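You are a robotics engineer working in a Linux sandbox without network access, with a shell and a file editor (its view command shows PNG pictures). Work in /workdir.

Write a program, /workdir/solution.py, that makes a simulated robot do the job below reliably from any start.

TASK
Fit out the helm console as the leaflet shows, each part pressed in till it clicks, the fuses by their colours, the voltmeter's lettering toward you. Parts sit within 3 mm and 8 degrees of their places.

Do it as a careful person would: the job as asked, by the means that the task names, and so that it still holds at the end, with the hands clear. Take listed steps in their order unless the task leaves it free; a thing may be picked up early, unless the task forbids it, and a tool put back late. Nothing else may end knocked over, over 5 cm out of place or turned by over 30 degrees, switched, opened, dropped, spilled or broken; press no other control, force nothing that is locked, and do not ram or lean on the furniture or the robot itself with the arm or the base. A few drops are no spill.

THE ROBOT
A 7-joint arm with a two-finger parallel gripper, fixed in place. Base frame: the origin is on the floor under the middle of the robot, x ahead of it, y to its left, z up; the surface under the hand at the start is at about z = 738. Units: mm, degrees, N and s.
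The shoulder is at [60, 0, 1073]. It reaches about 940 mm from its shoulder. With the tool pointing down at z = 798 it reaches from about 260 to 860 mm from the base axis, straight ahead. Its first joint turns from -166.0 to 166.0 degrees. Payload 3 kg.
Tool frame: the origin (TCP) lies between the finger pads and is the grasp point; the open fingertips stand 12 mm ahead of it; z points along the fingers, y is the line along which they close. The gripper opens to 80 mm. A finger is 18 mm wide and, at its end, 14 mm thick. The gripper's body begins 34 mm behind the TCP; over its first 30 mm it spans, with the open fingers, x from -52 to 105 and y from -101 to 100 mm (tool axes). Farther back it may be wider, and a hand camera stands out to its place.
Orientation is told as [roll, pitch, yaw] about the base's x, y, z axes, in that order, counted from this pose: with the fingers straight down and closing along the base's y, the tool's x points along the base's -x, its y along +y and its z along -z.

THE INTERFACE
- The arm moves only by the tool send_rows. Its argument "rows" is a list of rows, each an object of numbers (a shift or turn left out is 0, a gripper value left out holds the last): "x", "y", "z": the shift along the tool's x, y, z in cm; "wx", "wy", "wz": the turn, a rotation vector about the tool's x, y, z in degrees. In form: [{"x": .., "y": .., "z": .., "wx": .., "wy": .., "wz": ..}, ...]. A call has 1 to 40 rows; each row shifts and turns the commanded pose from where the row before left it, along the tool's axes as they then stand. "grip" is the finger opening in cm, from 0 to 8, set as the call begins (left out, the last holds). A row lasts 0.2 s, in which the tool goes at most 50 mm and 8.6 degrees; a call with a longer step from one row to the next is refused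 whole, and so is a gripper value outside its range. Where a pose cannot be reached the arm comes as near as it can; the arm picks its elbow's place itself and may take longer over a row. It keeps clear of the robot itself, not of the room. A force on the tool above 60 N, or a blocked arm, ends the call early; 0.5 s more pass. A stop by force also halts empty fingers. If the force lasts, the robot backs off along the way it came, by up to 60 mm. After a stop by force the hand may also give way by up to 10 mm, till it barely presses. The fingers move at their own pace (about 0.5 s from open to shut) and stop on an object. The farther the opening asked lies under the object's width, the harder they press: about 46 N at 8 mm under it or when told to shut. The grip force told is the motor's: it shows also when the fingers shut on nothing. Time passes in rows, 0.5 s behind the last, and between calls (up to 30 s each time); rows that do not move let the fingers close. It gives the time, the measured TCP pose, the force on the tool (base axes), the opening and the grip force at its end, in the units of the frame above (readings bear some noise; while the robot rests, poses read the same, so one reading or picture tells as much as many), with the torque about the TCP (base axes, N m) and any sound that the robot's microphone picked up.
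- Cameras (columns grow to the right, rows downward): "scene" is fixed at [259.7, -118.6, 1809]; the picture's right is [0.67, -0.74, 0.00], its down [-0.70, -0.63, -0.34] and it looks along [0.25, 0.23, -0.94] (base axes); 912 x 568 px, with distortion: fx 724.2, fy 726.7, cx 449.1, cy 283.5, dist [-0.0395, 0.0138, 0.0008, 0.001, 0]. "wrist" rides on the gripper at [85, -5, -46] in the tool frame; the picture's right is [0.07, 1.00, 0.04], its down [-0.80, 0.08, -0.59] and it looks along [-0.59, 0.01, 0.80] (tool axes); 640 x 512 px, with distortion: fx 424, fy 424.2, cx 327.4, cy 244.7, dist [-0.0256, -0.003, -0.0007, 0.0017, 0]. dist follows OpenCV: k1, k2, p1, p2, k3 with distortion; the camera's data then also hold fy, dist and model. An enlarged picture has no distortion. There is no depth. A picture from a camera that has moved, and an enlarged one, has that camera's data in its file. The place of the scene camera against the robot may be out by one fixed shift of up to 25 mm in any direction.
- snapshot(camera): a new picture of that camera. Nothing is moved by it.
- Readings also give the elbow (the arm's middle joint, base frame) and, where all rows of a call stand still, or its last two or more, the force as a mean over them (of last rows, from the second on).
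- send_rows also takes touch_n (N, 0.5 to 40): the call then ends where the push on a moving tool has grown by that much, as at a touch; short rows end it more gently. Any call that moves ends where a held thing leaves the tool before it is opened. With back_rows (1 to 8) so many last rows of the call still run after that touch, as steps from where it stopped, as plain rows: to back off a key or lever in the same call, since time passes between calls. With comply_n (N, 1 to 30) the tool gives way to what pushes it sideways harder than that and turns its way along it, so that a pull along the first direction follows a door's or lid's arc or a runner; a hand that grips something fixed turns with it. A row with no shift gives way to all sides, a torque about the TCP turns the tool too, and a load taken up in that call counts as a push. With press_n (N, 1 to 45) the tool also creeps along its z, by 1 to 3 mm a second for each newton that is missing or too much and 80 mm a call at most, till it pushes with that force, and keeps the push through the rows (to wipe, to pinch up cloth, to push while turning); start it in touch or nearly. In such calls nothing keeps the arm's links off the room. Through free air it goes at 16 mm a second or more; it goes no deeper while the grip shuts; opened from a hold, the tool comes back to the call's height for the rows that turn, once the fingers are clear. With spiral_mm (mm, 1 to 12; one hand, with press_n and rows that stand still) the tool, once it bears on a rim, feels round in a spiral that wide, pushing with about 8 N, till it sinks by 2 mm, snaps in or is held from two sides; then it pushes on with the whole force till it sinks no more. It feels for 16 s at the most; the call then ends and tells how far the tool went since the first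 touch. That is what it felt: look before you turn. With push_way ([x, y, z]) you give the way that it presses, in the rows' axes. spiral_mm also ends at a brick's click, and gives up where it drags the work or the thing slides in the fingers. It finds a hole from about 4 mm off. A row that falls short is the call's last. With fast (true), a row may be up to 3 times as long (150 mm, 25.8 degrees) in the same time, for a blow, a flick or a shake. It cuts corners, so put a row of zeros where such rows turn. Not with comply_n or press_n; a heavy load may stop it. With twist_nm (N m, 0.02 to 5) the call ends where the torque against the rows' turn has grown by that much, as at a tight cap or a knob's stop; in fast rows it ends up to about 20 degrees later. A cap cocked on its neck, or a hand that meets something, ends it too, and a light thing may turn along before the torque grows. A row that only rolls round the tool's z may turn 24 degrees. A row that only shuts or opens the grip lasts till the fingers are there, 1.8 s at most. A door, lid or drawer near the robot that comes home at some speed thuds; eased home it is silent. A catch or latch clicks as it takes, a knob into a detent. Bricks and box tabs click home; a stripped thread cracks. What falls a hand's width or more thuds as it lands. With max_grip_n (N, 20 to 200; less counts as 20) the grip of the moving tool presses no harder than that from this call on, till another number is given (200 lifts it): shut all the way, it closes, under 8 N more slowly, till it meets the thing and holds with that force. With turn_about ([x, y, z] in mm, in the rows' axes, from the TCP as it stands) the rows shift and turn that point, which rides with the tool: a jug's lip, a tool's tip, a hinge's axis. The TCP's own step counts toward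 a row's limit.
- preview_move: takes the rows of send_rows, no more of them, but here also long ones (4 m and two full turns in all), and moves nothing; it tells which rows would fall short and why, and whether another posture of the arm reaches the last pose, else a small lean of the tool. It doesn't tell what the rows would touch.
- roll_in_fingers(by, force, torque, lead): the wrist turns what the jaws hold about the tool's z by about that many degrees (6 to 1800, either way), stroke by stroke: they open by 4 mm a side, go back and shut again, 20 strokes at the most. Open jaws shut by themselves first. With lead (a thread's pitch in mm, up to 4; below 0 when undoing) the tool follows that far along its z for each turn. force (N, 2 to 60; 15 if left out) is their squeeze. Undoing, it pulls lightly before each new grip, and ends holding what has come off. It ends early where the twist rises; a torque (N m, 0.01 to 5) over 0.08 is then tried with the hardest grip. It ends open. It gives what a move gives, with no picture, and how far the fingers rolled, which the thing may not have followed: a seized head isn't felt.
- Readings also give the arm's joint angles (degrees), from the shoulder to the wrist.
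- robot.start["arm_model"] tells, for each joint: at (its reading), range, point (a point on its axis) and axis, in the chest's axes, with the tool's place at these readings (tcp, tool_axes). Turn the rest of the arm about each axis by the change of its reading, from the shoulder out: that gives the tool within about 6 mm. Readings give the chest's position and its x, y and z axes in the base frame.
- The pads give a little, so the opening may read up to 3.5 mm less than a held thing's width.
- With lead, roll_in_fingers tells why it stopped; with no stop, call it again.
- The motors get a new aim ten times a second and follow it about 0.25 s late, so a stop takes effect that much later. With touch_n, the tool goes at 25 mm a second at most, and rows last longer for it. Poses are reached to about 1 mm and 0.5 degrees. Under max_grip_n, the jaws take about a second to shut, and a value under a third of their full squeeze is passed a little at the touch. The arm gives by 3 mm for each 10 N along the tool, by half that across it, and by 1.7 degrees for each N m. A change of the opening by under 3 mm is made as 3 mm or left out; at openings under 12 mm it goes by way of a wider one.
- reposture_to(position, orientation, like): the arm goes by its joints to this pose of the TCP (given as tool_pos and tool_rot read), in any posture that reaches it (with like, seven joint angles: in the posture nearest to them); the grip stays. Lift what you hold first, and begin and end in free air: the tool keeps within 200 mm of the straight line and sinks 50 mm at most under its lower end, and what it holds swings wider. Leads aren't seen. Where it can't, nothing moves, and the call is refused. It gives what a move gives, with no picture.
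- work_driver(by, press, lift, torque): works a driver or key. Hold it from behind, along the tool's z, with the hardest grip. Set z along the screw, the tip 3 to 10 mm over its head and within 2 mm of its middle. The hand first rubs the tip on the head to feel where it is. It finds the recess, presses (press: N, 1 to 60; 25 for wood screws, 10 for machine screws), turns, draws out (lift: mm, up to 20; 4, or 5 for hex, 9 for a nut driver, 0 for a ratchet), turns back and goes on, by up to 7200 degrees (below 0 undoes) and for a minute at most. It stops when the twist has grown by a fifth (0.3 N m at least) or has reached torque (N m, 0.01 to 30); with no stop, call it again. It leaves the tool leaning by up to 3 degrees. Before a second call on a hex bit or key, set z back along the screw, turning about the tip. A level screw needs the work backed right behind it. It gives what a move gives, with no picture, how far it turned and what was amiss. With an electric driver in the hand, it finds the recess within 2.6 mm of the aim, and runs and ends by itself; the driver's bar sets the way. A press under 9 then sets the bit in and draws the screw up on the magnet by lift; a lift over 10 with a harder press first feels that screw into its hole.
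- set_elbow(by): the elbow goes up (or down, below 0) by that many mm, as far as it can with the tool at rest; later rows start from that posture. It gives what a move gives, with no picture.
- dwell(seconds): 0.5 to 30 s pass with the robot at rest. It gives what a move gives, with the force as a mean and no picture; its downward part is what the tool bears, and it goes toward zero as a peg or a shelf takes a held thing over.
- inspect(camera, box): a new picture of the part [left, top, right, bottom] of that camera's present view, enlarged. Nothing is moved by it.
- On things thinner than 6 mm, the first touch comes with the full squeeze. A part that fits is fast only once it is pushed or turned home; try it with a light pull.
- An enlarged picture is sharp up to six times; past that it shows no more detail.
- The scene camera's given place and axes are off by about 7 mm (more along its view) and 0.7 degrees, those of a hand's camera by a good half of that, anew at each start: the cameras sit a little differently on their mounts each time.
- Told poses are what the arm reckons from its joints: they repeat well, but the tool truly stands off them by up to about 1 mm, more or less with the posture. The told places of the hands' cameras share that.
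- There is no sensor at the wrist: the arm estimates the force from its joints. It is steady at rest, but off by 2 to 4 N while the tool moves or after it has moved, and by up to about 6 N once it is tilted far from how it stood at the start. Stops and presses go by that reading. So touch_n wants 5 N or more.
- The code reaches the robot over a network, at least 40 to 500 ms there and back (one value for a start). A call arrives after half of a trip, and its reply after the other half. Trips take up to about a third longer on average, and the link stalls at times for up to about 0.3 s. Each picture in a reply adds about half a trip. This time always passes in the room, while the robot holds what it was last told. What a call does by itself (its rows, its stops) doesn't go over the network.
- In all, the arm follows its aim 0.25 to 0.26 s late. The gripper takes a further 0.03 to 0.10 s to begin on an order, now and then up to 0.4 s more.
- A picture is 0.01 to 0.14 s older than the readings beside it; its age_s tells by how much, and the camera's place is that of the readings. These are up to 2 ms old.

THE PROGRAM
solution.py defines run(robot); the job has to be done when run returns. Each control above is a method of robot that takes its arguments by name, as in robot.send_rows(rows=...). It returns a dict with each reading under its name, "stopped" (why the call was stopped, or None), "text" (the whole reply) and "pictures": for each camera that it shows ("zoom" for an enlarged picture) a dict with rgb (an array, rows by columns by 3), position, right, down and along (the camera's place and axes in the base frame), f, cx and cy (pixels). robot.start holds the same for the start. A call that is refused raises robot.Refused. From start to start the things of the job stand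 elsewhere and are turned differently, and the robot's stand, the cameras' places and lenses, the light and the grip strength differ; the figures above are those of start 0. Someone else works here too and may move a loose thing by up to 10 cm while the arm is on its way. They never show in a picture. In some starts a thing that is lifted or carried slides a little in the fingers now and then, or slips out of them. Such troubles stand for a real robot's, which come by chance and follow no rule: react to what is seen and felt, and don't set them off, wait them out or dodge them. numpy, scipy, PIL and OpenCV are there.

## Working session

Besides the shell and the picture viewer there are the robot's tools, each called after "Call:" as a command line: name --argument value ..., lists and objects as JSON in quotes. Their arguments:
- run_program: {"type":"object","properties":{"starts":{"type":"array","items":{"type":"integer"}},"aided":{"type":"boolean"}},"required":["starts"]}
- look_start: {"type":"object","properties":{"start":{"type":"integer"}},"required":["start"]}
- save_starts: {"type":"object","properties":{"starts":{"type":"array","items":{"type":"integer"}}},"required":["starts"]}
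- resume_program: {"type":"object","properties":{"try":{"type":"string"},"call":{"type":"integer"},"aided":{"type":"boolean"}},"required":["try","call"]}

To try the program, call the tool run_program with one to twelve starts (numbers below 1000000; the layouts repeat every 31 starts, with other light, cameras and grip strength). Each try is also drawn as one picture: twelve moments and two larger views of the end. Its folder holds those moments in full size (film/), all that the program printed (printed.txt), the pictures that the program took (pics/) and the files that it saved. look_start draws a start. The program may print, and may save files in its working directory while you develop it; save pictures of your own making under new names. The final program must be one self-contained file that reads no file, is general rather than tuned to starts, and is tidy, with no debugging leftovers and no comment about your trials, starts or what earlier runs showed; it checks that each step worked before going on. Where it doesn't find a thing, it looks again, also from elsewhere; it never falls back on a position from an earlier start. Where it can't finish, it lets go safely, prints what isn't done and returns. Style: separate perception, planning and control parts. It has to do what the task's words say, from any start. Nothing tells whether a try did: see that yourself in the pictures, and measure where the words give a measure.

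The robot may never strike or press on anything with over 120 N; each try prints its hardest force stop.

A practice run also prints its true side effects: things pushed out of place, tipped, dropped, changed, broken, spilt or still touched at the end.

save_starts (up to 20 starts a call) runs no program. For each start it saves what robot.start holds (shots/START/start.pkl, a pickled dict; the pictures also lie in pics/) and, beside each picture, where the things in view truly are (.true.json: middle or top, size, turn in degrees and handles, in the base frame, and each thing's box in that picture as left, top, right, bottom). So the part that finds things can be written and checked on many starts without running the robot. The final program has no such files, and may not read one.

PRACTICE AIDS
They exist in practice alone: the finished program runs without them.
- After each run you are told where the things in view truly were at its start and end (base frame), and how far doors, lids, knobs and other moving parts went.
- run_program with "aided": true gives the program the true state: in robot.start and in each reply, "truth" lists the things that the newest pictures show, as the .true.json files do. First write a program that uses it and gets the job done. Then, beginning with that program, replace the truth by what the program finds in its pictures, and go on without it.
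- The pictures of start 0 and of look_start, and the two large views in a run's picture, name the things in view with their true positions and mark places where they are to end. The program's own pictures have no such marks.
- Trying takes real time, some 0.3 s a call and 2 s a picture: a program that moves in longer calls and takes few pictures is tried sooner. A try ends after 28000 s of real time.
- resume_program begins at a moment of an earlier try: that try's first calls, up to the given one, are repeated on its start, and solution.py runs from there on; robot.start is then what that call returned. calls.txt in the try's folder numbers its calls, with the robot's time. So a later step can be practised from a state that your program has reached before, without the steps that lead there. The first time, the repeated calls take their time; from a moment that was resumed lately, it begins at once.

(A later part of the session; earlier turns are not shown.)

Call:
run_program --starts '[227,235,237,238,239,240,241,242,243,244,245,246]'

```text
start 227: the program ran to its end; ended at 1769 s after 986 calls; force stops 0; side effects: none; picture: runs/044_start227/film.png
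truly, at the start (base frame, mm): lamp rocker middle [651.0, 318.0, 749.0], turned -96.0 degrees; lamp rocker middle [28.0, 668.0, 749.0], turned -131.0 degrees; lamp rocker middle [213.0, 463.0, 749.0], turned 126.0 degrees; horn rocker middle [138.0, 562.0, 749.0], turned 173.0 degrees; voltmeter middle [206.0, 780.0, 752.0], turned 139.0 degrees; power outlet barrel middle [257.0, 599.0, 757.0], turned 71.0 degrees; main switch grip middle [504.0, 251.0, 753.0], turned 84.0 degrees; cube relay middle [302.0, 697.0, 751.0], turned -70.0 degrees; cube relay middle [196.0, 720.0, 751.0], turned 113.0 degrees; terminal boot middle [329.0, 651.0, 747.0], turned -5.0 degrees; terminal boot middle [129.0, 655.0, 747.0], turned 172.0 degrees; blade fuse middle [742.0, 316.0, 740.0], turned 88.0 degrees; blade fuse middle [601.0, 341.0, 740.0], turned 118.0 degrees; blade fuse middle [485.0, 118.0, 740.0], turned -175.0 degrees; blade fuse middle [378.0, 209.0, 740.0], turned -64.0 degrees; blade fuse middle [558.0, 208.0, 740.0], turned -108.0 degrees
truly, at the end (base frame, mm): lamp rocker middle [331.0, 445.0, 772.0], turned 137.0 degrees; lamp rocker middle [298.0, 476.0, 772.0], turned 137.0 degrees; lamp rocker middle [364.0, 414.0, 772.0], turned 137.0 degrees; horn rocker middle [396.0, 383.0, 772.0], turned -43.0 degrees; voltmeter middle [347.0, 510.0, 773.0], turned -43.0 degrees; power outlet barrel middle [442.0, 341.0, 771.0], turned -61.0 degrees; main switch grip middle [400.0, 454.0, 794.0], turned -43.0 degrees; cube relay middle [530.0, 418.0, 796.0], turned -43.0 degrees; cube relay middle [493.0, 453.0, 796.0], turned -43.0 degrees; terminal boot middle [453.0, 411.0, 795.0], turned 160.0 degrees; terminal boot middle [490.0, 376.0, 795.0], turned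 38.0 degrees; blade fuse middle [381.0, 557.0, 791.0], turned -43.0 degrees; blade fuse middle [398.0, 542.0, 792.0], turned -43.0 degrees; blade fuse middle [415.0, 525.0, 792.0], turned -43.0 degrees; blade fuse middle [432.0, 509.0, 791.0], turned -43.0 degrees; blade fuse middle [450.0, 493.0, 791.0], turned -42.0 degrees
All parts are pressed home.

start 235: the program ran to its end; ended at 1668 s after 981 calls; force stops 0; side effects: none; picture: runs/044_start235/film.png
truly, at the start (base frame, mm): lamp rocker middle [231.0, 441.0, 760.0], turned -128.0 degrees; lamp rocker middle [346.0, 386.0, 760.0], turned 113.0 degrees; lamp rocker middle [509.0, 735.0, 760.0], turned 37.0 degrees; horn rocker middle [226.0, 564.0, 760.0], turned -11.0 degrees; voltmeter middle [443.0, 252.0, 763.0], turned 57.0 degrees; power outlet barrel middle [319.0, 776.0, 768.0], turned -120.0 degrees; main switch grip middle [575.0, 574.0, 764.0], turned 82.0 degrees; cube relay middle [323.0, 610.0, 762.0], turned 103.0 degrees; cube relay middle [462.0, 524.0, 762.0], turned -125.0 degrees; terminal boot middle [434.0, 552.0, 759.0], turned -15.0 degrees; terminal boot middle [867.0, 245.0, 759.0], turned -140.0 degrees; blade fuse middle [709.0, 160.0, 751.0], turned -67.0 degrees; blade fuse middle [637.0, 206.0, 751.0], turned -66.0 degrees; blade fuse middle [557.0, 91.0, 751.0], turned 97.0 degrees; blade fuse middle [574.0, 165.0, 751.0], turned -46.0 degrees; blade fuse middle [614.0, 100.0, 751.0], turned 9.0 degrees
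truly, at the end (base frame, mm): lamp rocker middle [486.0, 401.0, 783.0], turned 133.0 degrees; lamp rocker middle [516.0, 368.0, 783.0], turned -47.0 degrees; lamp rocker middle [455.0, 433.0, 783.0], turned 133.0 degrees; horn rocker middle [546.0, 335.0, 783.0], turned -47.0 degrees; voltmeter middle [507.0, 464.0, 784.0], turned -47.0 degrees; power outlet barrel middle [588.0, 290.0, 782.0], turned 41.0 degrees; main switch grip middle [554.0, 405.0, 805.0], turned -47.0 degrees; cube relay middle [680.0, 360.0, 806.0], turned -47.0 degrees; cube relay middle [646.0, 397.0, 806.0], turned -48.0 degrees; terminal boot middle [604.0, 358.0, 806.0], turned -151.0 degrees; terminal boot middle [638.0, 321.0, 806.0], turned 76.0 degrees; blade fuse middle [590.0, 457.0, 802.0], turned -47.0 degrees; blade fuse middle [559.0, 491.0, 802.0], turned -48.0 degrees; blade fuse middle [575.0, 474.0, 802.0], turned -47.0 degrees; blade fuse middle [543.0, 508.0, 802.0], turned -47.0 degrees; blade fuse middle [606.0, 440.0, 802.0], turned -47.0 degrees
black relay: from close by, the part is not as it was seen
black relay: the part is not as it was seen
All parts are pressed home.

start 237: the program ran to its end; ended at 1764 s after 924 calls; force stops 1, the hardest at 60 N; side effects: none; picture: runs/044_start237/film.png
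truly, at the start (base frame, mm): lamp rocker middle [393.0, 234.0, 756.0], turned -7.0 degrees; lamp rocker middle [158.0, 645.0, 756.0], turned 61.0 degrees; lamp rocker middle [221.0, 568.0, 756.0], turned -9.0 degrees; horn rocker middle [119.0, 413.0, 756.0], turned 143.0 degrees; voltmeter middle [291.0, 472.0, 759.0], turned 0.0 degrees; power outlet barrel middle [312.0, 600.0, 764.0], turned 79.0 degrees; main switch grip middle [204.0, 759.0, 760.0], turned 89.0 degrees; cube relay middle [265.0, 290.0, 758.0], turned 49.0 degrees; cube relay middle [185.0, 697.0, 758.0], turned -25.0 degrees; terminal boot middle [331.0, 745.0, 754.0], turned 18.0 degrees; terminal boot middle [500.0, 132.0, 754.0], turned -1.0 degrees; blade fuse middle [770.0, 345.0, 747.0], turned -97.0 degrees; blade fuse middle [667.0, 228.0, 747.0], turned -74.0 degrees; blade fuse middle [762.0, 200.0, 747.0], turned 77.0 degrees; blade fuse middle [647.0, 336.0, 747.0], turned 47.0 degrees; blade fuse middle [674.0, 296.0, 747.0], turned -161.0 degrees
truly, at the end (base frame, mm): lamp rocker middle [398.0, 345.0, 779.0], turned -46.0 degrees; lamp rocker middle [337.0, 409.0, 779.0], turned 134.0 degrees; lamp rocker middle [367.0, 377.0, 779.0], turned -46.0 degrees; horn rocker middle [428.0, 313.0, 779.0], turned -47.0 degrees; voltmeter middle [387.0, 439.0, 780.0], turned -47.0 degrees; power outlet barrel middle [470.0, 269.0, 778.0], turned -57.0 degrees; main switch grip middle [435.0, 382.0, 801.0], turned -46.0 degrees; cube relay middle [526.0, 376.0, 802.0], turned -46.0 degrees; cube relay middle [560.0, 340.0, 802.0], turned -46.0 degrees; terminal boot middle [485.0, 337.0, 802.0], turned -118.0 degrees; terminal boot middle [519.0, 301.0, 802.0], turned -137.0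 degrees; blade fuse middle [422.0, 484.0, 798.0], turned -47.0 degrees; blade fuse middle [438.0, 467.0, 798.0], turned -46.0 degrees; blade fuse middle [454.0, 451.0, 798.0], turned -46.0 degrees; blade fuse middle [470.0, 434.0, 798.0], turned -46.0 degrees; blade fuse middle [486.0, 417.0, 798.0], turned -46.0 degrees
All parts are pressed home.

start 238: the program ran to its end; ended at 1479 s after 793 calls; force stops 1, the hardest at 65 N; side effects: none; picture: runs/044_start238/film.png
truly, at the start (base frame, mm): lamp rocker middle [112.0, 630.0, 745.0], turned 58.0 degrees; lamp rocker middle [170.0, 710.0, 745.0], turned 41.0 degrees; lamp rocker middle [482.0, 626.0, 745.0], turned -21.0 degrees; horn rocker middle [431.0, 734.0, 745.0], turned -42.0 degrees; voltmeter middle [210.0, 636.0, 748.0], turned 15.0 degrees; power outlet barrel middle [247.0, 491.0, 753.0], turned 73.0 degrees; main switch grip middle [530.0, 177.0, 749.0], turned -93.0 degrees; cube relay middle [207.0, 557.0, 747.0], turned -46.0 degrees; cube relay middle [314.0, 612.0, 747.0], turned 126.0 degrees; terminal boot middle [498.0, 61.0, 743.0], turned -157.0 degrees; terminal boot middle [217.0, 780.0, 743.0], turned -160.0 degrees; blade fuse middle [646.0, 53.0, 736.0], turned 83.0 degrees; blade fuse middle [709.0, 346.0, 736.0], turned -44.0 degrees; blade fuse middle [767.0, 282.0, 736.0], turned -151.0 degrees; blade fuse middle [666.0, 280.0, 748.0], turned 131.0 degrees; blade fuse middle [474.0, 140.0, 736.0], turned 64.0 degrees
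truly, at the end (base frame, mm): lamp rocker middle [408.0, 381.0, 769.0], turned 129.0 degrees; lamp rocker middle [351.0, 452.0, 769.0], turned 129.0 degrees; lamp rocker middle [379.0, 417.0, 769.0], turned 129.0 degrees; horn rocker middle [437.0, 346.0, 769.0], turned -51.0 degrees; voltmeter middle [405.0, 479.0, 770.0], turned -51.0 degrees; power outlet barrel middle [477.0, 296.0, 767.0], turned -66.0 degrees; main switch grip middle [450.0, 416.0, 791.0], turned 129.0 degrees; cube relay middle [575.0, 362.0, 792.0], turned -51.0 degrees; cube relay middle [543.0, 402.0, 792.0], turned -51.0 degrees; terminal boot middle [497.0, 365.0, 792.0], turned 150.0 degrees; terminal boot middle [530.0, 325.0, 792.0], turned 62.0 degrees; blade fuse middle [445.0, 522.0, 788.0], turned -51.0 degrees; blade fuse middle [461.0, 504.0, 788.0], turned -51.0 degrees; blade fuse middle [475.0, 485.0, 788.0], turned -51.0 degrees; blade fuse middle [490.0, 467.0, 788.0], turned -51.0 degrees; blade fuse middle [505.0, 448.0, 788.0], turned -51.0 degrees
black voltmeter: the part is not as it was seen
red rocker: the part slipped out of the fingers
All parts are pressed home.

start 239: the program ran to its end; ended at 1607 s after 998 calls; force stops 1, the hardest at 60 N; side effects: none; picture: runs/044_start239/film.png
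truly, at the start (base frame, mm): lamp rocker middle [451.0, -304.0, 754.0], turned 44.0 degrees; lamp rocker middle [823.0, 436.0, 754.0], turned 38.0 degrees; lamp rocker middle [681.0, -127.0, 754.0], turned 30.0 degrees; horn rocker middle [614.0, 447.0, 754.0], turned 37.0 degrees; voltmeter middle [531.0, 367.0, 756.0], turned -26.0 degrees; power outlet barrel middle [430.0, 470.0, 762.0], turned -35.0 degrees; main switch grip middle [765.0, 481.0, 758.0], turned -96.0 degrees; cube relay middle [698.0, 302.0, 756.0], turned 173.0 degrees; cube relay middle [444.0, 115.0, 756.0], turned 75.0 degrees; terminal boot middle [585.0, 277.0, 752.0], turned 20.0 degrees; terminal boot middle [409.0, 202.0, 752.0], turned -104.0 degrees; blade fuse middle [722.0, -84.0, 744.0], turned 151.0 degrees; blade fuse middle [431.0, -92.0, 744.0], turned 82.0 degrees; blade fuse middle [413.0, -224.0, 744.0], turned -34.0 degrees; blade fuse middle [424.0, -27.0, 744.0], turned 178.0 degrees; blade fuse middle [388.0, -80.0, 744.0], turned 51.0 degrees
truly, at the end (base frame, mm): lamp rocker middle [529.0, 210.0, 778.0], turned -89.0 degrees; lamp rocker middle [530.0, 115.0, 778.0], turned -89.0 degrees; lamp rocker middle [530.0, 163.0, 778.0], turned -90.0 degrees; horn rocker middle [530.0, 68.0, 778.0], turned -89.0 degrees; voltmeter middle [591.0, 197.0, 779.0], turned -89.0 degrees; power outlet barrel middle [531.0, 2.0, 776.0], turned -135.0 degrees; main switch grip middle [587.0, 117.0, 801.0], turned 91.0 degrees; cube relay middle [654.0, -8.0, 802.0], turned -89.0 degrees; cube relay middle [653.0, 46.0, 802.0], turned -89.0 degrees; terminal boot middle [592.0, 45.0, 802.0], turned -154.0 degrees; terminal boot middle [593.0, -8.0, 802.0], turned 76.0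 degrees; blade fuse middle [651.0, 206.0, 798.0], turned -89.0 degrees; blade fuse middle [652.0, 181.0, 798.0], turned -90.0 degrees; blade fuse middle [652.0, 157.0, 798.0], turned -90.0 degrees; blade fuse middle [652.0, 132.0, 798.0], turned -90.0 degrees; blade fuse middle [652.0, 108.0, 798.0], turned -89.0 degrees
black rocker: the arm stopped on its way: the held thing left the tool; the commanded pose is now the measured one
black rocker: something lies where the part was to be set down
black rocker: something lies where the part was to be set down
black rocker: something lies where the part was to be set down
black rocker: something lies where the part was to be set down
black rocker: something lies where the part was to be set down
black rocker: something lies where the part was to be set down
black rocker: something lies where the part was to be set down
black rocker: the arm stopped on its way: the held thing left the tool; the commanded pose is now the measured one
black rocker: the part is not as it was seen
black outlet: the arm stopped on its way: the held thing left the tool; the commanded pose is now the measured one
All parts are pressed home.

start 240: the program ran to its end; ended at 1559 s after 977 calls; force stops 0; side effects: none; picture: runs/044_start240/film.png
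truly, at the start (base frame, mm): lamp rocker middle [330.0, 584.0, 757.0], turned 32.0 degrees; lamp rocker middle [306.0, 335.0, 757.0], turned -156.0 degrees; lamp rocker middle [131.0, 562.0, 757.0], turned -42.0 degrees; horn rocker middle [769.0, 297.0, 757.0], turned -179.0 degrees; voltmeter middle [390.0, 614.0, 760.0], turned -43.0 degrees; power outlet barrel middle [654.0, 419.0, 765.0], turned 162.0 degrees; main switch grip middle [401.0, 233.0, 761.0], turned 8.0 degrees; cube relay middle [539.0, 536.0, 759.0], turned -90.0 degrees; cube relay middle [349.0, 290.0, 759.0], turned 101.0 degrees; terminal boot middle [350.0, 403.0, 755.0], turned -93.0 degrees; terminal boot middle [401.0, 489.0, 755.0], turned -119.0 degrees; blade fuse middle [668.0, 1.0, 748.0], turned 55.0 degrees; blade fuse middle [696.0, 231.0, 748.0], turned -130.0 degrees; blade fuse middle [841.0, 6.0, 748.0], turned -6.0 degrees; blade fuse middle [672.0, 197.0, 748.0], turned 70.0 degrees; blade fuse middle [826.0, 194.0, 748.0], turned 15.0 degrees
truly, at the end (base frame, mm): lamp rocker middle [484.0, 322.0, 781.0], turned 139.0 degrees; lamp rocker middle [449.0, 352.0, 781.0], turned 138.0 degrees; lamp rocker middle [518.0, 292.0, 781.0], turned -42.0 degrees; horn rocker middle [552.0, 261.0, 781.0], turned -42.0 degrees; voltmeter middle [499.0, 389.0, 782.0], turned -41.0 degrees; power outlet barrel middle [600.0, 219.0, 779.0], turned 58.0 degrees; main switch grip middle [553.0, 333.0, 803.0], turned -41.0 degrees; cube relay middle [687.0, 300.0, 805.0], turned -42.0 degrees; cube relay middle [648.0, 335.0, 804.0], turned -42.0 degrees; terminal boot middle [609.0, 291.0, 804.0], turned -164.0 degrees; terminal boot middle [648.0, 256.0, 804.0], turned 80.0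 degrees; blade fuse middle [585.0, 390.0, 800.0], turned -42.0 degrees; blade fuse middle [549.0, 422.0, 800.0], turned -42.0 degrees; blade fuse middle [567.0, 406.0, 800.0], turned 138.0 degrees; blade fuse middle [531.0, 438.0, 800.0], turned -41.0 degrees; blade fuse middle [603.0, 374.0, 800.0], turned -42.0 degrees
All parts are pressed home.

start 241: the program ran to its end; ended at 1856 s after 981 calls; force stops 0; side effects: none; picture: runs/044_start241/film.png
truly, at the start (base frame, mm): lamp rocker middle [462.0, -89.0, 756.0], turned 172.0 degrees; lamp rocker middle [771.0, -50.0, 756.0], turned -88.0 degrees; lamp rocker middle [561.0, 264.0, 756.0], turned -176.0 degrees; horn rocker middle [497.0, 210.0, 756.0], turned -135.0 degrees; voltmeter middle [672.0, 78.0, 758.0], turned -161.0 degrees; power outlet barrel middle [861.0, 156.0, 764.0], turned -90.0 degrees; main switch grip middle [742.0, 170.0, 760.0], turned 106.0 degrees; cube relay middle [505.0, -16.0, 758.0], turned -101.0 degrees; cube relay middle [615.0, 128.0, 758.0], turned -21.0 degrees; terminal boot middle [839.0, 222.0, 754.0], turned -117.0 degrees; terminal boot middle [649.0, -535.0, 754.0], turned -8.0 degrees; blade fuse middle [738.0, -380.0, 746.0], turned -141.0 degrees; blade fuse middle [540.0, -314.0, 746.0], turned 169.0 degrees; blade fuse middle [433.0, -381.0, 746.0], turned 141.0 degrees; blade fuse middle [675.0, -394.0, 746.0], turned 22.0 degrees; blade fuse middle [495.0, -340.0, 746.0], turned -24.0 degrees
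truly, at the end (base frame, mm): lamp rocker middle [584.0, -84.0, 779.0], turned 84.0 degrees; lamp rocker middle [579.0, -129.0, 779.0], turned -96.0 degrees; lamp rocker middle [589.0, -39.0, 779.0], turned 84.0 degrees; horn rocker middle [574.0, -174.0, 779.0], turned 84.0 degrees; voltmeter middle [646.0, -58.0, 780.0], turned -96.0 degrees; power outlet barrel middle [567.0, -236.0, 778.0], turned -96.0 degrees; main switch grip middle [633.0, -134.0, 801.0], turned -96.0 degrees; cube relay middle [682.0, -259.0, 802.0], turned -96.0 degrees; cube relay middle [688.0, -209.0, 802.0], turned -96.0 degrees; terminal boot middle [630.0, -203.0, 802.0], turned -126.0 degrees; terminal boot middle [625.0, -253.0, 802.0], turned 48.0 degrees; blade fuse middle [704.0, -57.0, 798.0], turned -96.0 degrees; blade fuse middle [702.0, -80.0, 798.0], turned -97.0 degrees; blade fuse middle [699.0, -103.0, 798.0], turned -96.0 degrees; blade fuse middle [696.0, -127.0, 798.0], turned -96.0 degrees; blade fuse middle [694.0, -150.0, 798.0], turned -96.0 degrees
red rocker: the arm stopped on its way: the held thing left the tool; the commanded pose is now the measured one
All parts are pressed home.

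start 242: the program ran to its end; ended at 1673 s after 900 calls; force stops 0; side effects: none; picture: runs/044_start242/film.png
truly, at the start (base frame, mm): lamp rocker middle [801.0, 203.0, 747.0], turned -103.0 degrees; lamp rocker middle [505.0, 344.0, 747.0], turned -93.0 degrees; lamp rocker middle [423.0, -147.0, 747.0], turned 29.0 degrees; horn rocker middle [560.0, 225.0, 747.0], turned 28.0 degrees; voltmeter middle [659.0, 233.0, 750.0], turned 83.0 degrees; power outlet barrel middle [764.0, 294.0, 755.0], turned -144.0 degrees; main switch grip middle [529.0, 117.0, 751.0], turned 164.0 degrees; cube relay middle [485.0, 38.0, 749.0], turned -174.0 degrees; cube relay middle [757.0, -110.0, 749.0], turned -31.0 degrees; terminal boot middle [692.0, 120.0, 745.0], turned 123.0 degrees; terminal boot middle [466.0, 123.0, 745.0], turned -78.0 degrees; blade fuse middle [406.0, -341.0, 737.0], turned -61.0 degrees; blade fuse middle [424.0, -236.0, 737.0], turned -23.0 degrees; blade fuse middle [484.0, -501.0, 737.0], turned 33.0 degrees; blade fuse middle [664.0, -356.0, 737.0], turned -121.0 degrees; blade fuse middle [445.0, -461.0, 737.0], turned -72.0 degrees
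truly, at the end (base frame, mm): lamp rocker middle [563.0, -30.0, 772.0], turned 84.0 degrees; lamp rocker middle [558.0, -79.0, 772.0], turned -96.0 degrees; lamp rocker middle [568.0, 18.0, 772.0], turned 84.0 degrees; horn rocker middle [553.0, -127.0, 772.0], turned -96.0 degrees; voltmeter middle [629.0, -2.0, 773.0], turned -96.0 degrees; power outlet barrel middle [546.0, -194.0, 770.0], turned 120.0 degrees; main switch grip middle [615.0, -84.0, 796.0], turned -96.0 degrees; cube relay middle [675.0, -164.0, 797.0], turned -96.0 degrees; cube relay middle [669.0, -219.0, 797.0], turned -96.0 degrees; terminal boot middle [613.0, -158.0, 797.0], turned -33.0 degrees; terminal boot middle [607.0, -212.0, 797.0], turned 67.0 degrees; blade fuse middle [684.0, -76.0, 792.0], turned -96.0 degrees; blade fuse middle [689.0, -25.0, 792.0], turned -96.0 degrees; blade fuse middle [687.0, -51.0, 792.0], turned -95.0 degrees; blade fuse middle [692.0, 0.0, 792.0], turned -96.0 degrees; blade fuse middle [681.0, -101.0, 792.0], turned -96.0 degrees
green fuse: from close by, the part is not as it was seen
All parts are pressed home.

start 243: the program ran to its end; ended at 1929 s after 1029 calls; force stops 4, the hardest at 66 N; side effects: none; picture: runs/044_start243/film.png
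truly, at the start (base frame, mm): lamp rocker middle [453.0, 525.0, 755.0], turned -148.0 degrees; lamp rocker middle [491.0, 17.0, 755.0], turned 180.0 degrees; lamp rocker middle [711.0, 583.0, 755.0], turned -109.0 degrees; horn rocker middle [536.0, 327.0, 755.0], turned -39.0 degrees; voltmeter middle [378.0, 464.0, 757.0], turned -167.0 degrees; power outlet barrel middle [481.0, 125.0, 763.0], turned 117.0 degrees; main switch grip middle [477.0, 404.0, 759.0], turned 135.0 degrees; cube relay middle [741.0, 204.0, 757.0], turned -75.0 degrees; cube relay middle [602.0, 338.0, 757.0], turned -148.0 degrees; terminal boot middle [437.0, 313.0, 753.0], turned 74.0 degrees; terminal boot middle [610.0, 548.0, 753.0], turned 46.0 degrees; blade fuse middle [778.0, -39.0, 745.0], turned 76.0 degrees; blade fuse middle [766.0, 56.0, 745.0], turned -146.0 degrees; blade fuse middle [784.0, -169.0, 745.0], turned 150.0 degrees; blade fuse middle [520.0, -88.0, 745.0], turned -86.0 degrees; blade fuse middle [527.0, -186.0, 745.0], turned -166.0 degrees
truly, at the end (base frame, mm): lamp rocker middle [539.0, 243.0, 779.0], turned 95.0 degrees; lamp rocker middle [544.0, 197.0, 779.0], turned 95.0 degrees; lamp rocker middle [548.0, 151.0, 779.0], turned 95.0 degrees; horn rocker middle [552.0, 105.0, 779.0], turned -85.0 degrees; voltmeter middle [601.0, 236.0, 780.0], turned -85.0 degrees; power outlet barrel middle [558.0, 40.0, 777.0], turned -59.0 degrees; main switch grip middle [603.0, 157.0, 801.0], turned -85.0 degrees; cube relay middle [674.0, 92.0, 803.0], turned -85.0 degrees; cube relay middle [678.0, 40.0, 803.0], turned -85.0 degrees; terminal boot middle [614.0, 87.0, 802.0], turned -10.0 degrees; terminal boot middle [619.0, 35.0, 802.0], turned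 -159.0 degrees; blade fuse middle [660.0, 249.0, 798.0], turned -83.0 degrees; blade fuse middle [661.0, 225.0, 798.0], turned -85.0 degrees; blade fuse middle [663.0, 201.0, 798.0], turned -85.0 degrees; blade fuse middle [666.0, 177.0, 798.0], turned -85.0 degrees; blade fuse middle [668.0, 153.0, 798.0], turned -85.0 degrees
black rocker: the grasp missed
All parts are pressed home.

start 244: the program ran to its end; ended at 1975 s after 949 calls; force stops 0; side effects: none; picture: runs/044_start244/film.png
truly, at the start (base frame, mm): lamp rocker middle [803.0, -349.0, 746.0], turned 69.0 degrees; lamp rocker middle [600.0, -224.0, 746.0], turned -92.0 degrees; lamp rocker middle [789.0, -151.0, 746.0], turned 134.0 degrees; horn rocker middle [288.0, -385.0, 746.0], turned -137.0 degrees; voltmeter middle [582.0, -283.0, 748.0], turned 42.0 degrees; power outlet barrel middle [382.0, -279.0, 753.0], turned -121.0 degrees; main switch grip middle [727.0, -372.0, 750.0], turned -153.0 degrees; cube relay middle [772.0, -216.0, 748.0], turned 2.0 degrees; cube relay middle [704.0, -423.0, 748.0], turned 72.0 degrees; terminal boot middle [762.0, -101.0, 744.0], turned 157.0 degrees; terminal boot middle [247.0, -767.0, 744.0], turned -113.0 degrees; blade fuse middle [216.0, -597.0, 737.0], turned -50.0 degrees; blade fuse middle [411.0, -675.0, 737.0], turned -62.0 degrees; blade fuse middle [131.0, -658.0, 737.0], turned -44.0 degrees; blade fuse middle [346.0, -709.0, 737.0], turned -143.0 degrees; blade fuse middle [348.0, -643.0, 737.0], turned 32.0 degrees
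truly, at the end (base frame, mm): lamp rocker middle [445.0, -399.0, 768.0], turned -139.0 degrees; lamp rocker middle [511.0, -344.0, 768.0], turned 40.0 degrees; lamp rocker middle [478.0, -372.0, 768.0], turned -140.0 degrees; horn rocker middle [412.0, -427.0, 768.0], turned -140.0 degrees; voltmeter middle [537.0, -395.0, 769.0], turned -140.0 degrees; power outlet barrel middle [367.0, -466.0, 767.0], turned 10.0 degrees; main switch grip middle [479.0, -438.0, 789.0], turned 40.0 degrees; cube relay middle [467.0, -526.0, 790.0], turned -140.0 degrees; cube relay middle [430.0, -557.0, 790.0], turned -140.0 degrees; terminal boot middle [432.0, -484.0, 790.0], turned 105.0 degrees; terminal boot middle [395.0, -515.0, 790.0], turned 46.0 degrees; blade fuse middle [527.0, -475.0, 786.0], turned -140.0 degrees; blade fuse middle [562.0, -446.0, 786.0], turned -140.0 degrees; blade fuse middle [544.0, -461.0, 786.0], turned -139.0 degrees; blade fuse middle [579.0, -432.0, 786.0], turned -140.0 degrees; blade fuse middle [510.0, -489.0, 786.0], turned -140.0 degrees
clear cover: the part did not come along
black voltmeter: from close by, the part is not as it was seen
All parts are pressed home.

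start 245: the program ran to its end; ended at 1666 s after 1074 calls; force stops 0; side effects: none; picture: runs/044_start245/film.png
truly, at the start (base frame, mm): lamp rocker middle [72.0, 695.0, 755.0], turned -60.0 degrees; lamp rocker middle [482.0, 569.0, 755.0], turned 32.0 degrees; lamp rocker middle [312.0, 605.0, 755.0], turned -141.0 degrees; horn rocker middle [144.0, 618.0, 755.0], turned -137.0 degrees; voltmeter middle [442.0, 630.0, 758.0], turned 98.0 degrees; power outlet barrel middle [428.0, 182.0, 763.0], turned 170.0 degrees; main switch grip middle [225.0, 402.0, 759.0], turned 176.0 degrees; cube relay middle [220.0, 679.0, 757.0], turned 137.0 degrees; cube relay middle [74.0, 549.0, 757.0], turned 54.0 degrees; terminal boot middle [363.0, 762.0, 753.0], turned -45.0 degrees; terminal boot middle [556.0, 509.0, 753.0], turned 37.0 degrees; blade fuse middle [537.0, 221.0, 746.0], turned 41.0 degrees; blade fuse middle [626.0, 399.0, 746.0], turned 94.0 degrees; blade fuse middle [601.0, 289.0, 746.0], turned -88.0 degrees; blade fuse middle [543.0, 279.0, 746.0], turned -155.0 degrees; blade fuse middle [559.0, 124.0, 746.0], turned -87.0 degrees
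truly, at the end (base frame, mm): lamp rocker middle [358.0, 418.0, 778.0], turned -49.0 degrees; lamp rocker middle [387.0, 386.0, 778.0], turned 132.0 degrees; lamp rocker middle [330.0, 451.0, 778.0], turned 131.0 degrees; horn rocker middle [416.0, 354.0, 778.0], turned -48.0 degrees; voltmeter middle [380.0, 479.0, 779.0], turned -48.0 degrees; power outlet barrel middle [456.0, 309.0, 776.0], turned 28.0 degrees; main switch grip middle [425.0, 421.0, 799.0], turned 132.0 degrees; cube relay middle [514.0, 412.0, 800.0], turned -48.0 degrees; cube relay middle [546.0, 375.0, 800.0], turned -49.0 degrees; terminal boot middle [472.0, 375.0, 800.0], turned 86.0 degrees; terminal boot middle [505.0, 338.0, 800.0], turned 18.0 degrees; blade fuse middle [461.0, 471.0, 796.0], turned -48.0 degrees; blade fuse middle [431.0, 504.0, 796.0], turned -49.0 degrees; blade fuse middle [446.0, 487.0, 796.0], turned -49.0 degrees; blade fuse middle [416.0, 521.0, 796.0], turned -48.0 degrees; blade fuse middle [476.0, 454.0, 796.0], turned -48.0 degrees
black relay: the robot refused a move
black relay: the robot refused a move
red switch grip: there is no room for the hand
black rocker: there is no room for the hand
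red rocker: there is no room for the hand
All parts are pressed home.

start 246: the program ran to its end; ended at 1632 s after 949 calls; force stops 0; side effects: none; picture: runs/044_start246/film.png
truly, at the start (base frame, mm): lamp rocker middle [421.0, 268.0, 751.0], turned 172.0 degrees; lamp rocker middle [394.0, 570.0, 751.0], turned -20.0 degrees; lamp rocker middle [475.0, 743.0, 751.0], turned 103.0 degrees; horn rocker middle [846.0, 148.0, 751.0], turned -179.0 degrees; voltmeter middle [641.0, 202.0, 753.0], turned 4.0 degrees; power outlet barrel middle [226.0, 465.0, 759.0], turned 159.0 degrees; main switch grip middle [338.0, 426.0, 755.0], turned 171.0 degrees; cube relay middle [605.0, 575.0, 753.0], turned 106.0 degrees; cube relay middle [234.0, 702.0, 753.0], turned 22.0 degrees; terminal boot middle [463.0, 645.0, 749.0], turned 175.0 degrees; terminal boot middle [394.0, 804.0, 749.0], turned -49.0 degrees; blade fuse middle [723.0, 326.0, 741.0], turned 131.0 degrees; blade fuse middle [756.0, 370.0, 741.0], turned 11.0 degrees; blade fuse middle [870.0, 302.0, 741.0], turned -116.0 degrees; blade fuse middle [581.0, 182.0, 741.0], turned 96.0 degrees; blade fuse middle [722.0, 227.0, 754.0], turned 116.0 degrees
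truly, at the end (base frame, mm): lamp rocker middle [492.0, 381.0, 775.0], turned -44.0 degrees; lamp rocker middle [426.0, 446.0, 775.0], turned -45.0 degrees; lamp rocker middle [459.0, 414.0, 775.0], turned 135.0 degrees; horn rocker middle [525.0, 349.0, 775.0], turned -45.0 degrees; voltmeter middle [478.0, 480.0, 776.0], turned -45.0 degrees; power outlet barrel middle [571.0, 304.0, 773.0], turned -5.0 degrees; main switch grip middle [530.0, 421.0, 797.0], turned -45.0 degrees; cube relay middle [663.0, 381.0, 798.0], turned -45.0 degrees; cube relay middle [625.0, 418.0, 798.0], turned -45.0 degrees; terminal boot middle [584.0, 376.0, 798.0], turned 38.0 degrees; terminal boot middle [621.0, 339.0, 798.0], turned 30.0 degrees; blade fuse middle [513.0, 527.0, 794.0], turned -45.0 degrees; blade fuse middle [531.0, 511.0, 794.0], turned -44.0 degrees; blade fuse middle [548.0, 494.0, 794.0], turned -45.0 degrees; blade fuse middle [565.0, 477.0, 794.0], turned -45.0 degrees; blade fuse middle [582.0, 460.0, 794.0], turned -45.0 degrees
All parts are pressed home.
```

```bash
cd /workdir; c=$(grep "SETBACK" runs/044_start239/log.txt | head -1 | sed 's/^\[\([0-9]*\)\].*/\1/'); W=150 dev/lg 044_start239 $((c-14)) $((c+60)) | cut -c1-150
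```

```text
[693] send [593. -8.4 871.6] F [1.4 -1.9 -0.8] gap 27.3 
[694] send {'grip': 0.0} [593.1 -8.3 871.6] F [1.2 -1.8 -1.] gap 0.0 
[694] END insert None
[694] SEAT black boot True
[694] PLAN black rocker [405. -141.2 -29.3] up [-1. 0. 0.1] (False, 'w', 38, 'lean', 10, 10, 'cost', ([0.4, 1. , 0. , 7.]), 'proud', 0.0) 2.5 s
[694] PLAN black rocker [230.5 89.9 -29.2] up [-1. 0. 0.1] (False, 'w', 41, 'lean', 0, 0, 'cost', ([0. , 0. , 0. , 5.8]), 'proud', 0.0) 2.4 s
[694] PLAN black rocker [-331.5 237.4 -28.8] up [-1. 0. 0.1] ('drag', 33, ([-26.1, 14.7, -0.]), False) 14.2 s
[694] BEGIN take
[695] send {'grip': 5.33} [593.1 -8.3 871.7] F [1.2 -1.8 -1.] gap 53.0 
[696] repo [664.7 -136.8 823.4] F [1. -1. -1.] gap 53.0 
[698] CONFIRM rocker True [-0.3 -0.3 -0. -0. 0. 0.1]
[699] send {'grip': 5.33} [664.6 -136.8 823.4] F [1. -1. -0.8] gap 53.0 
[700] send {'touch_n': 8} [665. -136.5 783.7] F [0.8 -2.2 0.5] gap 53.0 
[701] send {'touch_n': 7} [664.5 -136.2 758.9] F [0.7 0. 1.] gap 53.0 
[702] CONFIRM rocker True [-0.5 -0.1 0. 0. 0. 0.3]
[703] send {'grip': 0.0} [664.5 -136.1 759.1] F [0.7 0. 0.9] gap 41.2 
[704] INHAND [-0.5 -0.1 -0.1 -0.1 0.3 0.1] origin [0.4 0.1 0.] 0.97
[705] send [664.2 -136.8 768.5] F [-0.8 -0.5 -0.7] gap 41.2 
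[706] send [664.4 -136.4 823.9] F [0. -1.5 -0.9] gap 41.2 
[706] END take None
[706] BEGIN set_down
[707] repo [570.4 -168. 825.1] F [0.3 -0.7 -1.6] gap 0.0 the held thing left the tool 
[707] SETBACK the arm stopped on its way: the held thing left the tool; the commanded pose is now the measured one
[708] send [571.4 -166.7 865.3] F [1.3 -0.9 -0.5] gap 0.0 
[708] SCAN [270. -20.7 42.6] ()
[709] repo [621.8 -185.1 951.1] F [-1.4 -2.9 -1.7] gap 0.0 
[711] ADD black rocker [171.9 52.7 -29.2] 1.58 [-1. 0. 0.1]
[711] SCAN [230.8 89.1 -29.2] ()
[712] repo [717.3 -167. 950.9] F [1.4 -1.1 -1.8] gap 0.0 
[713] PLAN black rocker [405. -141.2 -29.3] up [-1. 0. 0.1] (False, 'w', 38, 'lean', 10, 10, 'cost', ([0.4, 1. , 0. , 7.]), 'proud', 0.0) 2.8 s
[713] PLAN black rocker [-331.5 237.4 -28.8] up [-1. 0. 0.1] ('drag', 33, ([-26.1, 14.7, -0.]), np.False_) 15.3 s
[713] PLAN black rocker [171.9 52.7 -29.2] up [-1. 0. 0.1] (False, 'w', 38, 'lean', 10, 10, 'cost', ([0.4, 1.8, 0. , 8.1]), 'proud', 0.0) 2.2 s
[713] BEGIN take
[714] send {'grip': 4.95} [717.1 -167.2 951.2] F [1.3 -1.1 -1.6] gap 49.6 
[715] repo [462.9 -199.6 891.7] F [0.4 -0.8 -0.3] gap 49.6 
[716] repo [461.1 -294.7 821.6] F [0.9 0. -0.8] gap 49.6 
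[718] CONFIRM rocker True [-0.1 0.2 -0. -0. 0. -0.]
[719] send {'grip': 4.95} [461.2 -294.4 821.8] F [0.9 -0.1 -0.8] gap 49.6 
[720] send {'touch_n': 8} [458.9 -296.7 781.9] F [0.3 -1.2 -0.1] gap 49.6 
[721] send {'touch_n': 7} [456.6 -298.4 757.1] F [1.2 -0.4 0.7] gap 49.6 
[722] CONFIRM rocker True [0.2 0.2 -0. 0. 0. 0.]
[723] send {'grip': 0.0} [456.6 -298.5 757.2] F [0.8 0. 0.9] gap 37.2 
[724] INHAND [-0.4 -0. -0.1 -0.2 -0.2 -0.2] origin [0.3 0.2 -0.] 0.85
[725] send [456.5 -298.6 766.5] F [0.1 -1. -3.5] gap 37.2 
[726] send [461. -294.5 821.8] F [0.3 -1.2 -0.9] gap 36.0 
[726] END take None
[726] BEGIN set_down
[727] repo [424.1 -206.5 821.3] F [-0.8 0.1 0.3] gap 36.0 
[729] ADD None None [302.5 -165.2 -18.9] 0.0 [7.8 63. 90.]
[730] INHAND [-2.5 -0. 11.5 0.1 0.2 -0.] origin [0.4 0.3 -11.7] 0.35
[730] SETBACK something lies where the part was to be set down
[730] BEGIN set_down
[731] repo [501.8 -144. 821.7] F [0.5 -1.3 -1.1] gap 36.0 
[733] ADD None None [244.8 -83.9 -18.9] 0.0 [62.7 7.4 90.]
[734] INHAND [-2. -0.2 12. 0. -0.5 -0.1] origin [-0.1 -0.2 -12.3] 0.36
[734] SETBACK something lies where the part was to be set down
[734] BEGIN set_down
[735] repo [427.8 -243.5 821.] F [0.8 -0.4 -0.8] gap 36.0 
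[737] ADD None None [343.9 -159.4 -18.9] 0.0 [64.3 7.4 90.]
[738] INHAND [-2.3 0.1 12. -0. -0.6 0.1] origin [0.2 0. -12.4] 0.42
[738] SETBACK something lies where the part was to be set down
[738] BEGIN set_down
[739] repo [415. 346.3 820.7] F [-0.9 1. -0.6] gap 36.0 
[741] ADD None None [-251.1 -170.6 -18.5] 0.0 [6.8 63.2 90.]
[742] INHAND [-2.5 0.3 11.7 -0.1 -0.8 0.1] origin [-0.1 0.6 -12.1] 0.37
[742] SETBACK something lies where the part was to be set down
[742] BEGIN set_down
[743] repo [425.6 -119.7 821.2] F [0.8 -0.4 0.2] gap 36.0 
[745] ADD None None [220.2 -160.4 -18.8] 0.0 [63.4 6.7 90.]
[746] INHAND [-2.5 0.3 11.8 -0. -0.7 0.1] origin [0.5 0.2 -12.2] 0.39
[746] SETBACK something lies where the part was to be set down
[746] BEGIN set_down
[747] repo [425.5 -19. 821.3] F [1. -1.1 -2.2] gap 36.0 
[749] ADD None None [119.8 -159.7 -18.8] 0.0 [63.4 7.2 90.]
[750] INHAND [-2.2 -0.3 11.9 -0. -0.4 -0.] origin [-0. -0.4 -12.2] 0.39
[750] SETBACK something lies where the part was to be set down
[750] BEGIN set_down
[751] repo [423.9 135.1 820.5] F [-0.6 -1.3 0.] gap 36.0 
[753] ADD None None [-36.4 -160.5 -18.6] 0.0 [7.2 62.2 90.]
[754] INHAND [-2.4 -0.3 11.9 0. -0.4 0.] origin [0.3 -0.3 -12.2] 0.39
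[754] SETBACK something lies where the part was to be set down
[754] BEGIN set_down
[755] repo [641. -166.8 892.7] F [-1.2 -0.8 -0.8] gap 0.0 the held thing left the tool {'heard': 'thud'}
[755] SETBACK the arm stopped on its way: the held thing left the tool; the commanded pose is now the measured one
[756] send [641.7 -163.6 932.2] F [-0.4 0.2 -0.9] gap 0.0 
[756] SCAN [269.5 49.9 110.2] ()
[757] repo [694.1 -181.7 951.4] F [0.7 -1.7 -0.5] gap 0.0 
[759] ADD None None [193.4 44.9 -18.9] 0.0 [99.6 57.6 90.]
[759] SCAN [367.4 76.5 -28.5] ()
[760] repo [708.5 -251.1 953.5] F [-0.4 -1.6 -1.5] gap 0.0 
[762] ADD None None [194.9 45.4 -18.9] 0.0 [101.5 57.5 90.]
[762] SCAN [-33.7 -182.7 -28.5] ()
[763] repo [456.3 154.3 950.5] F [-0.6 -1.5 -0.6] gap 0.0 
[764] SCAN [114.6 -182.5 -28.5] ()
[765] repo [461.8 -17. 950.3] F [-1.3 -1.2 -0.9] gap 0.0 
[766] SCAN [214.6 -182.5 -28.5] ()
[767] repo [460.6 -131.1 950.6] F [-0.6 -3. -0.9] gap 0.0 
```

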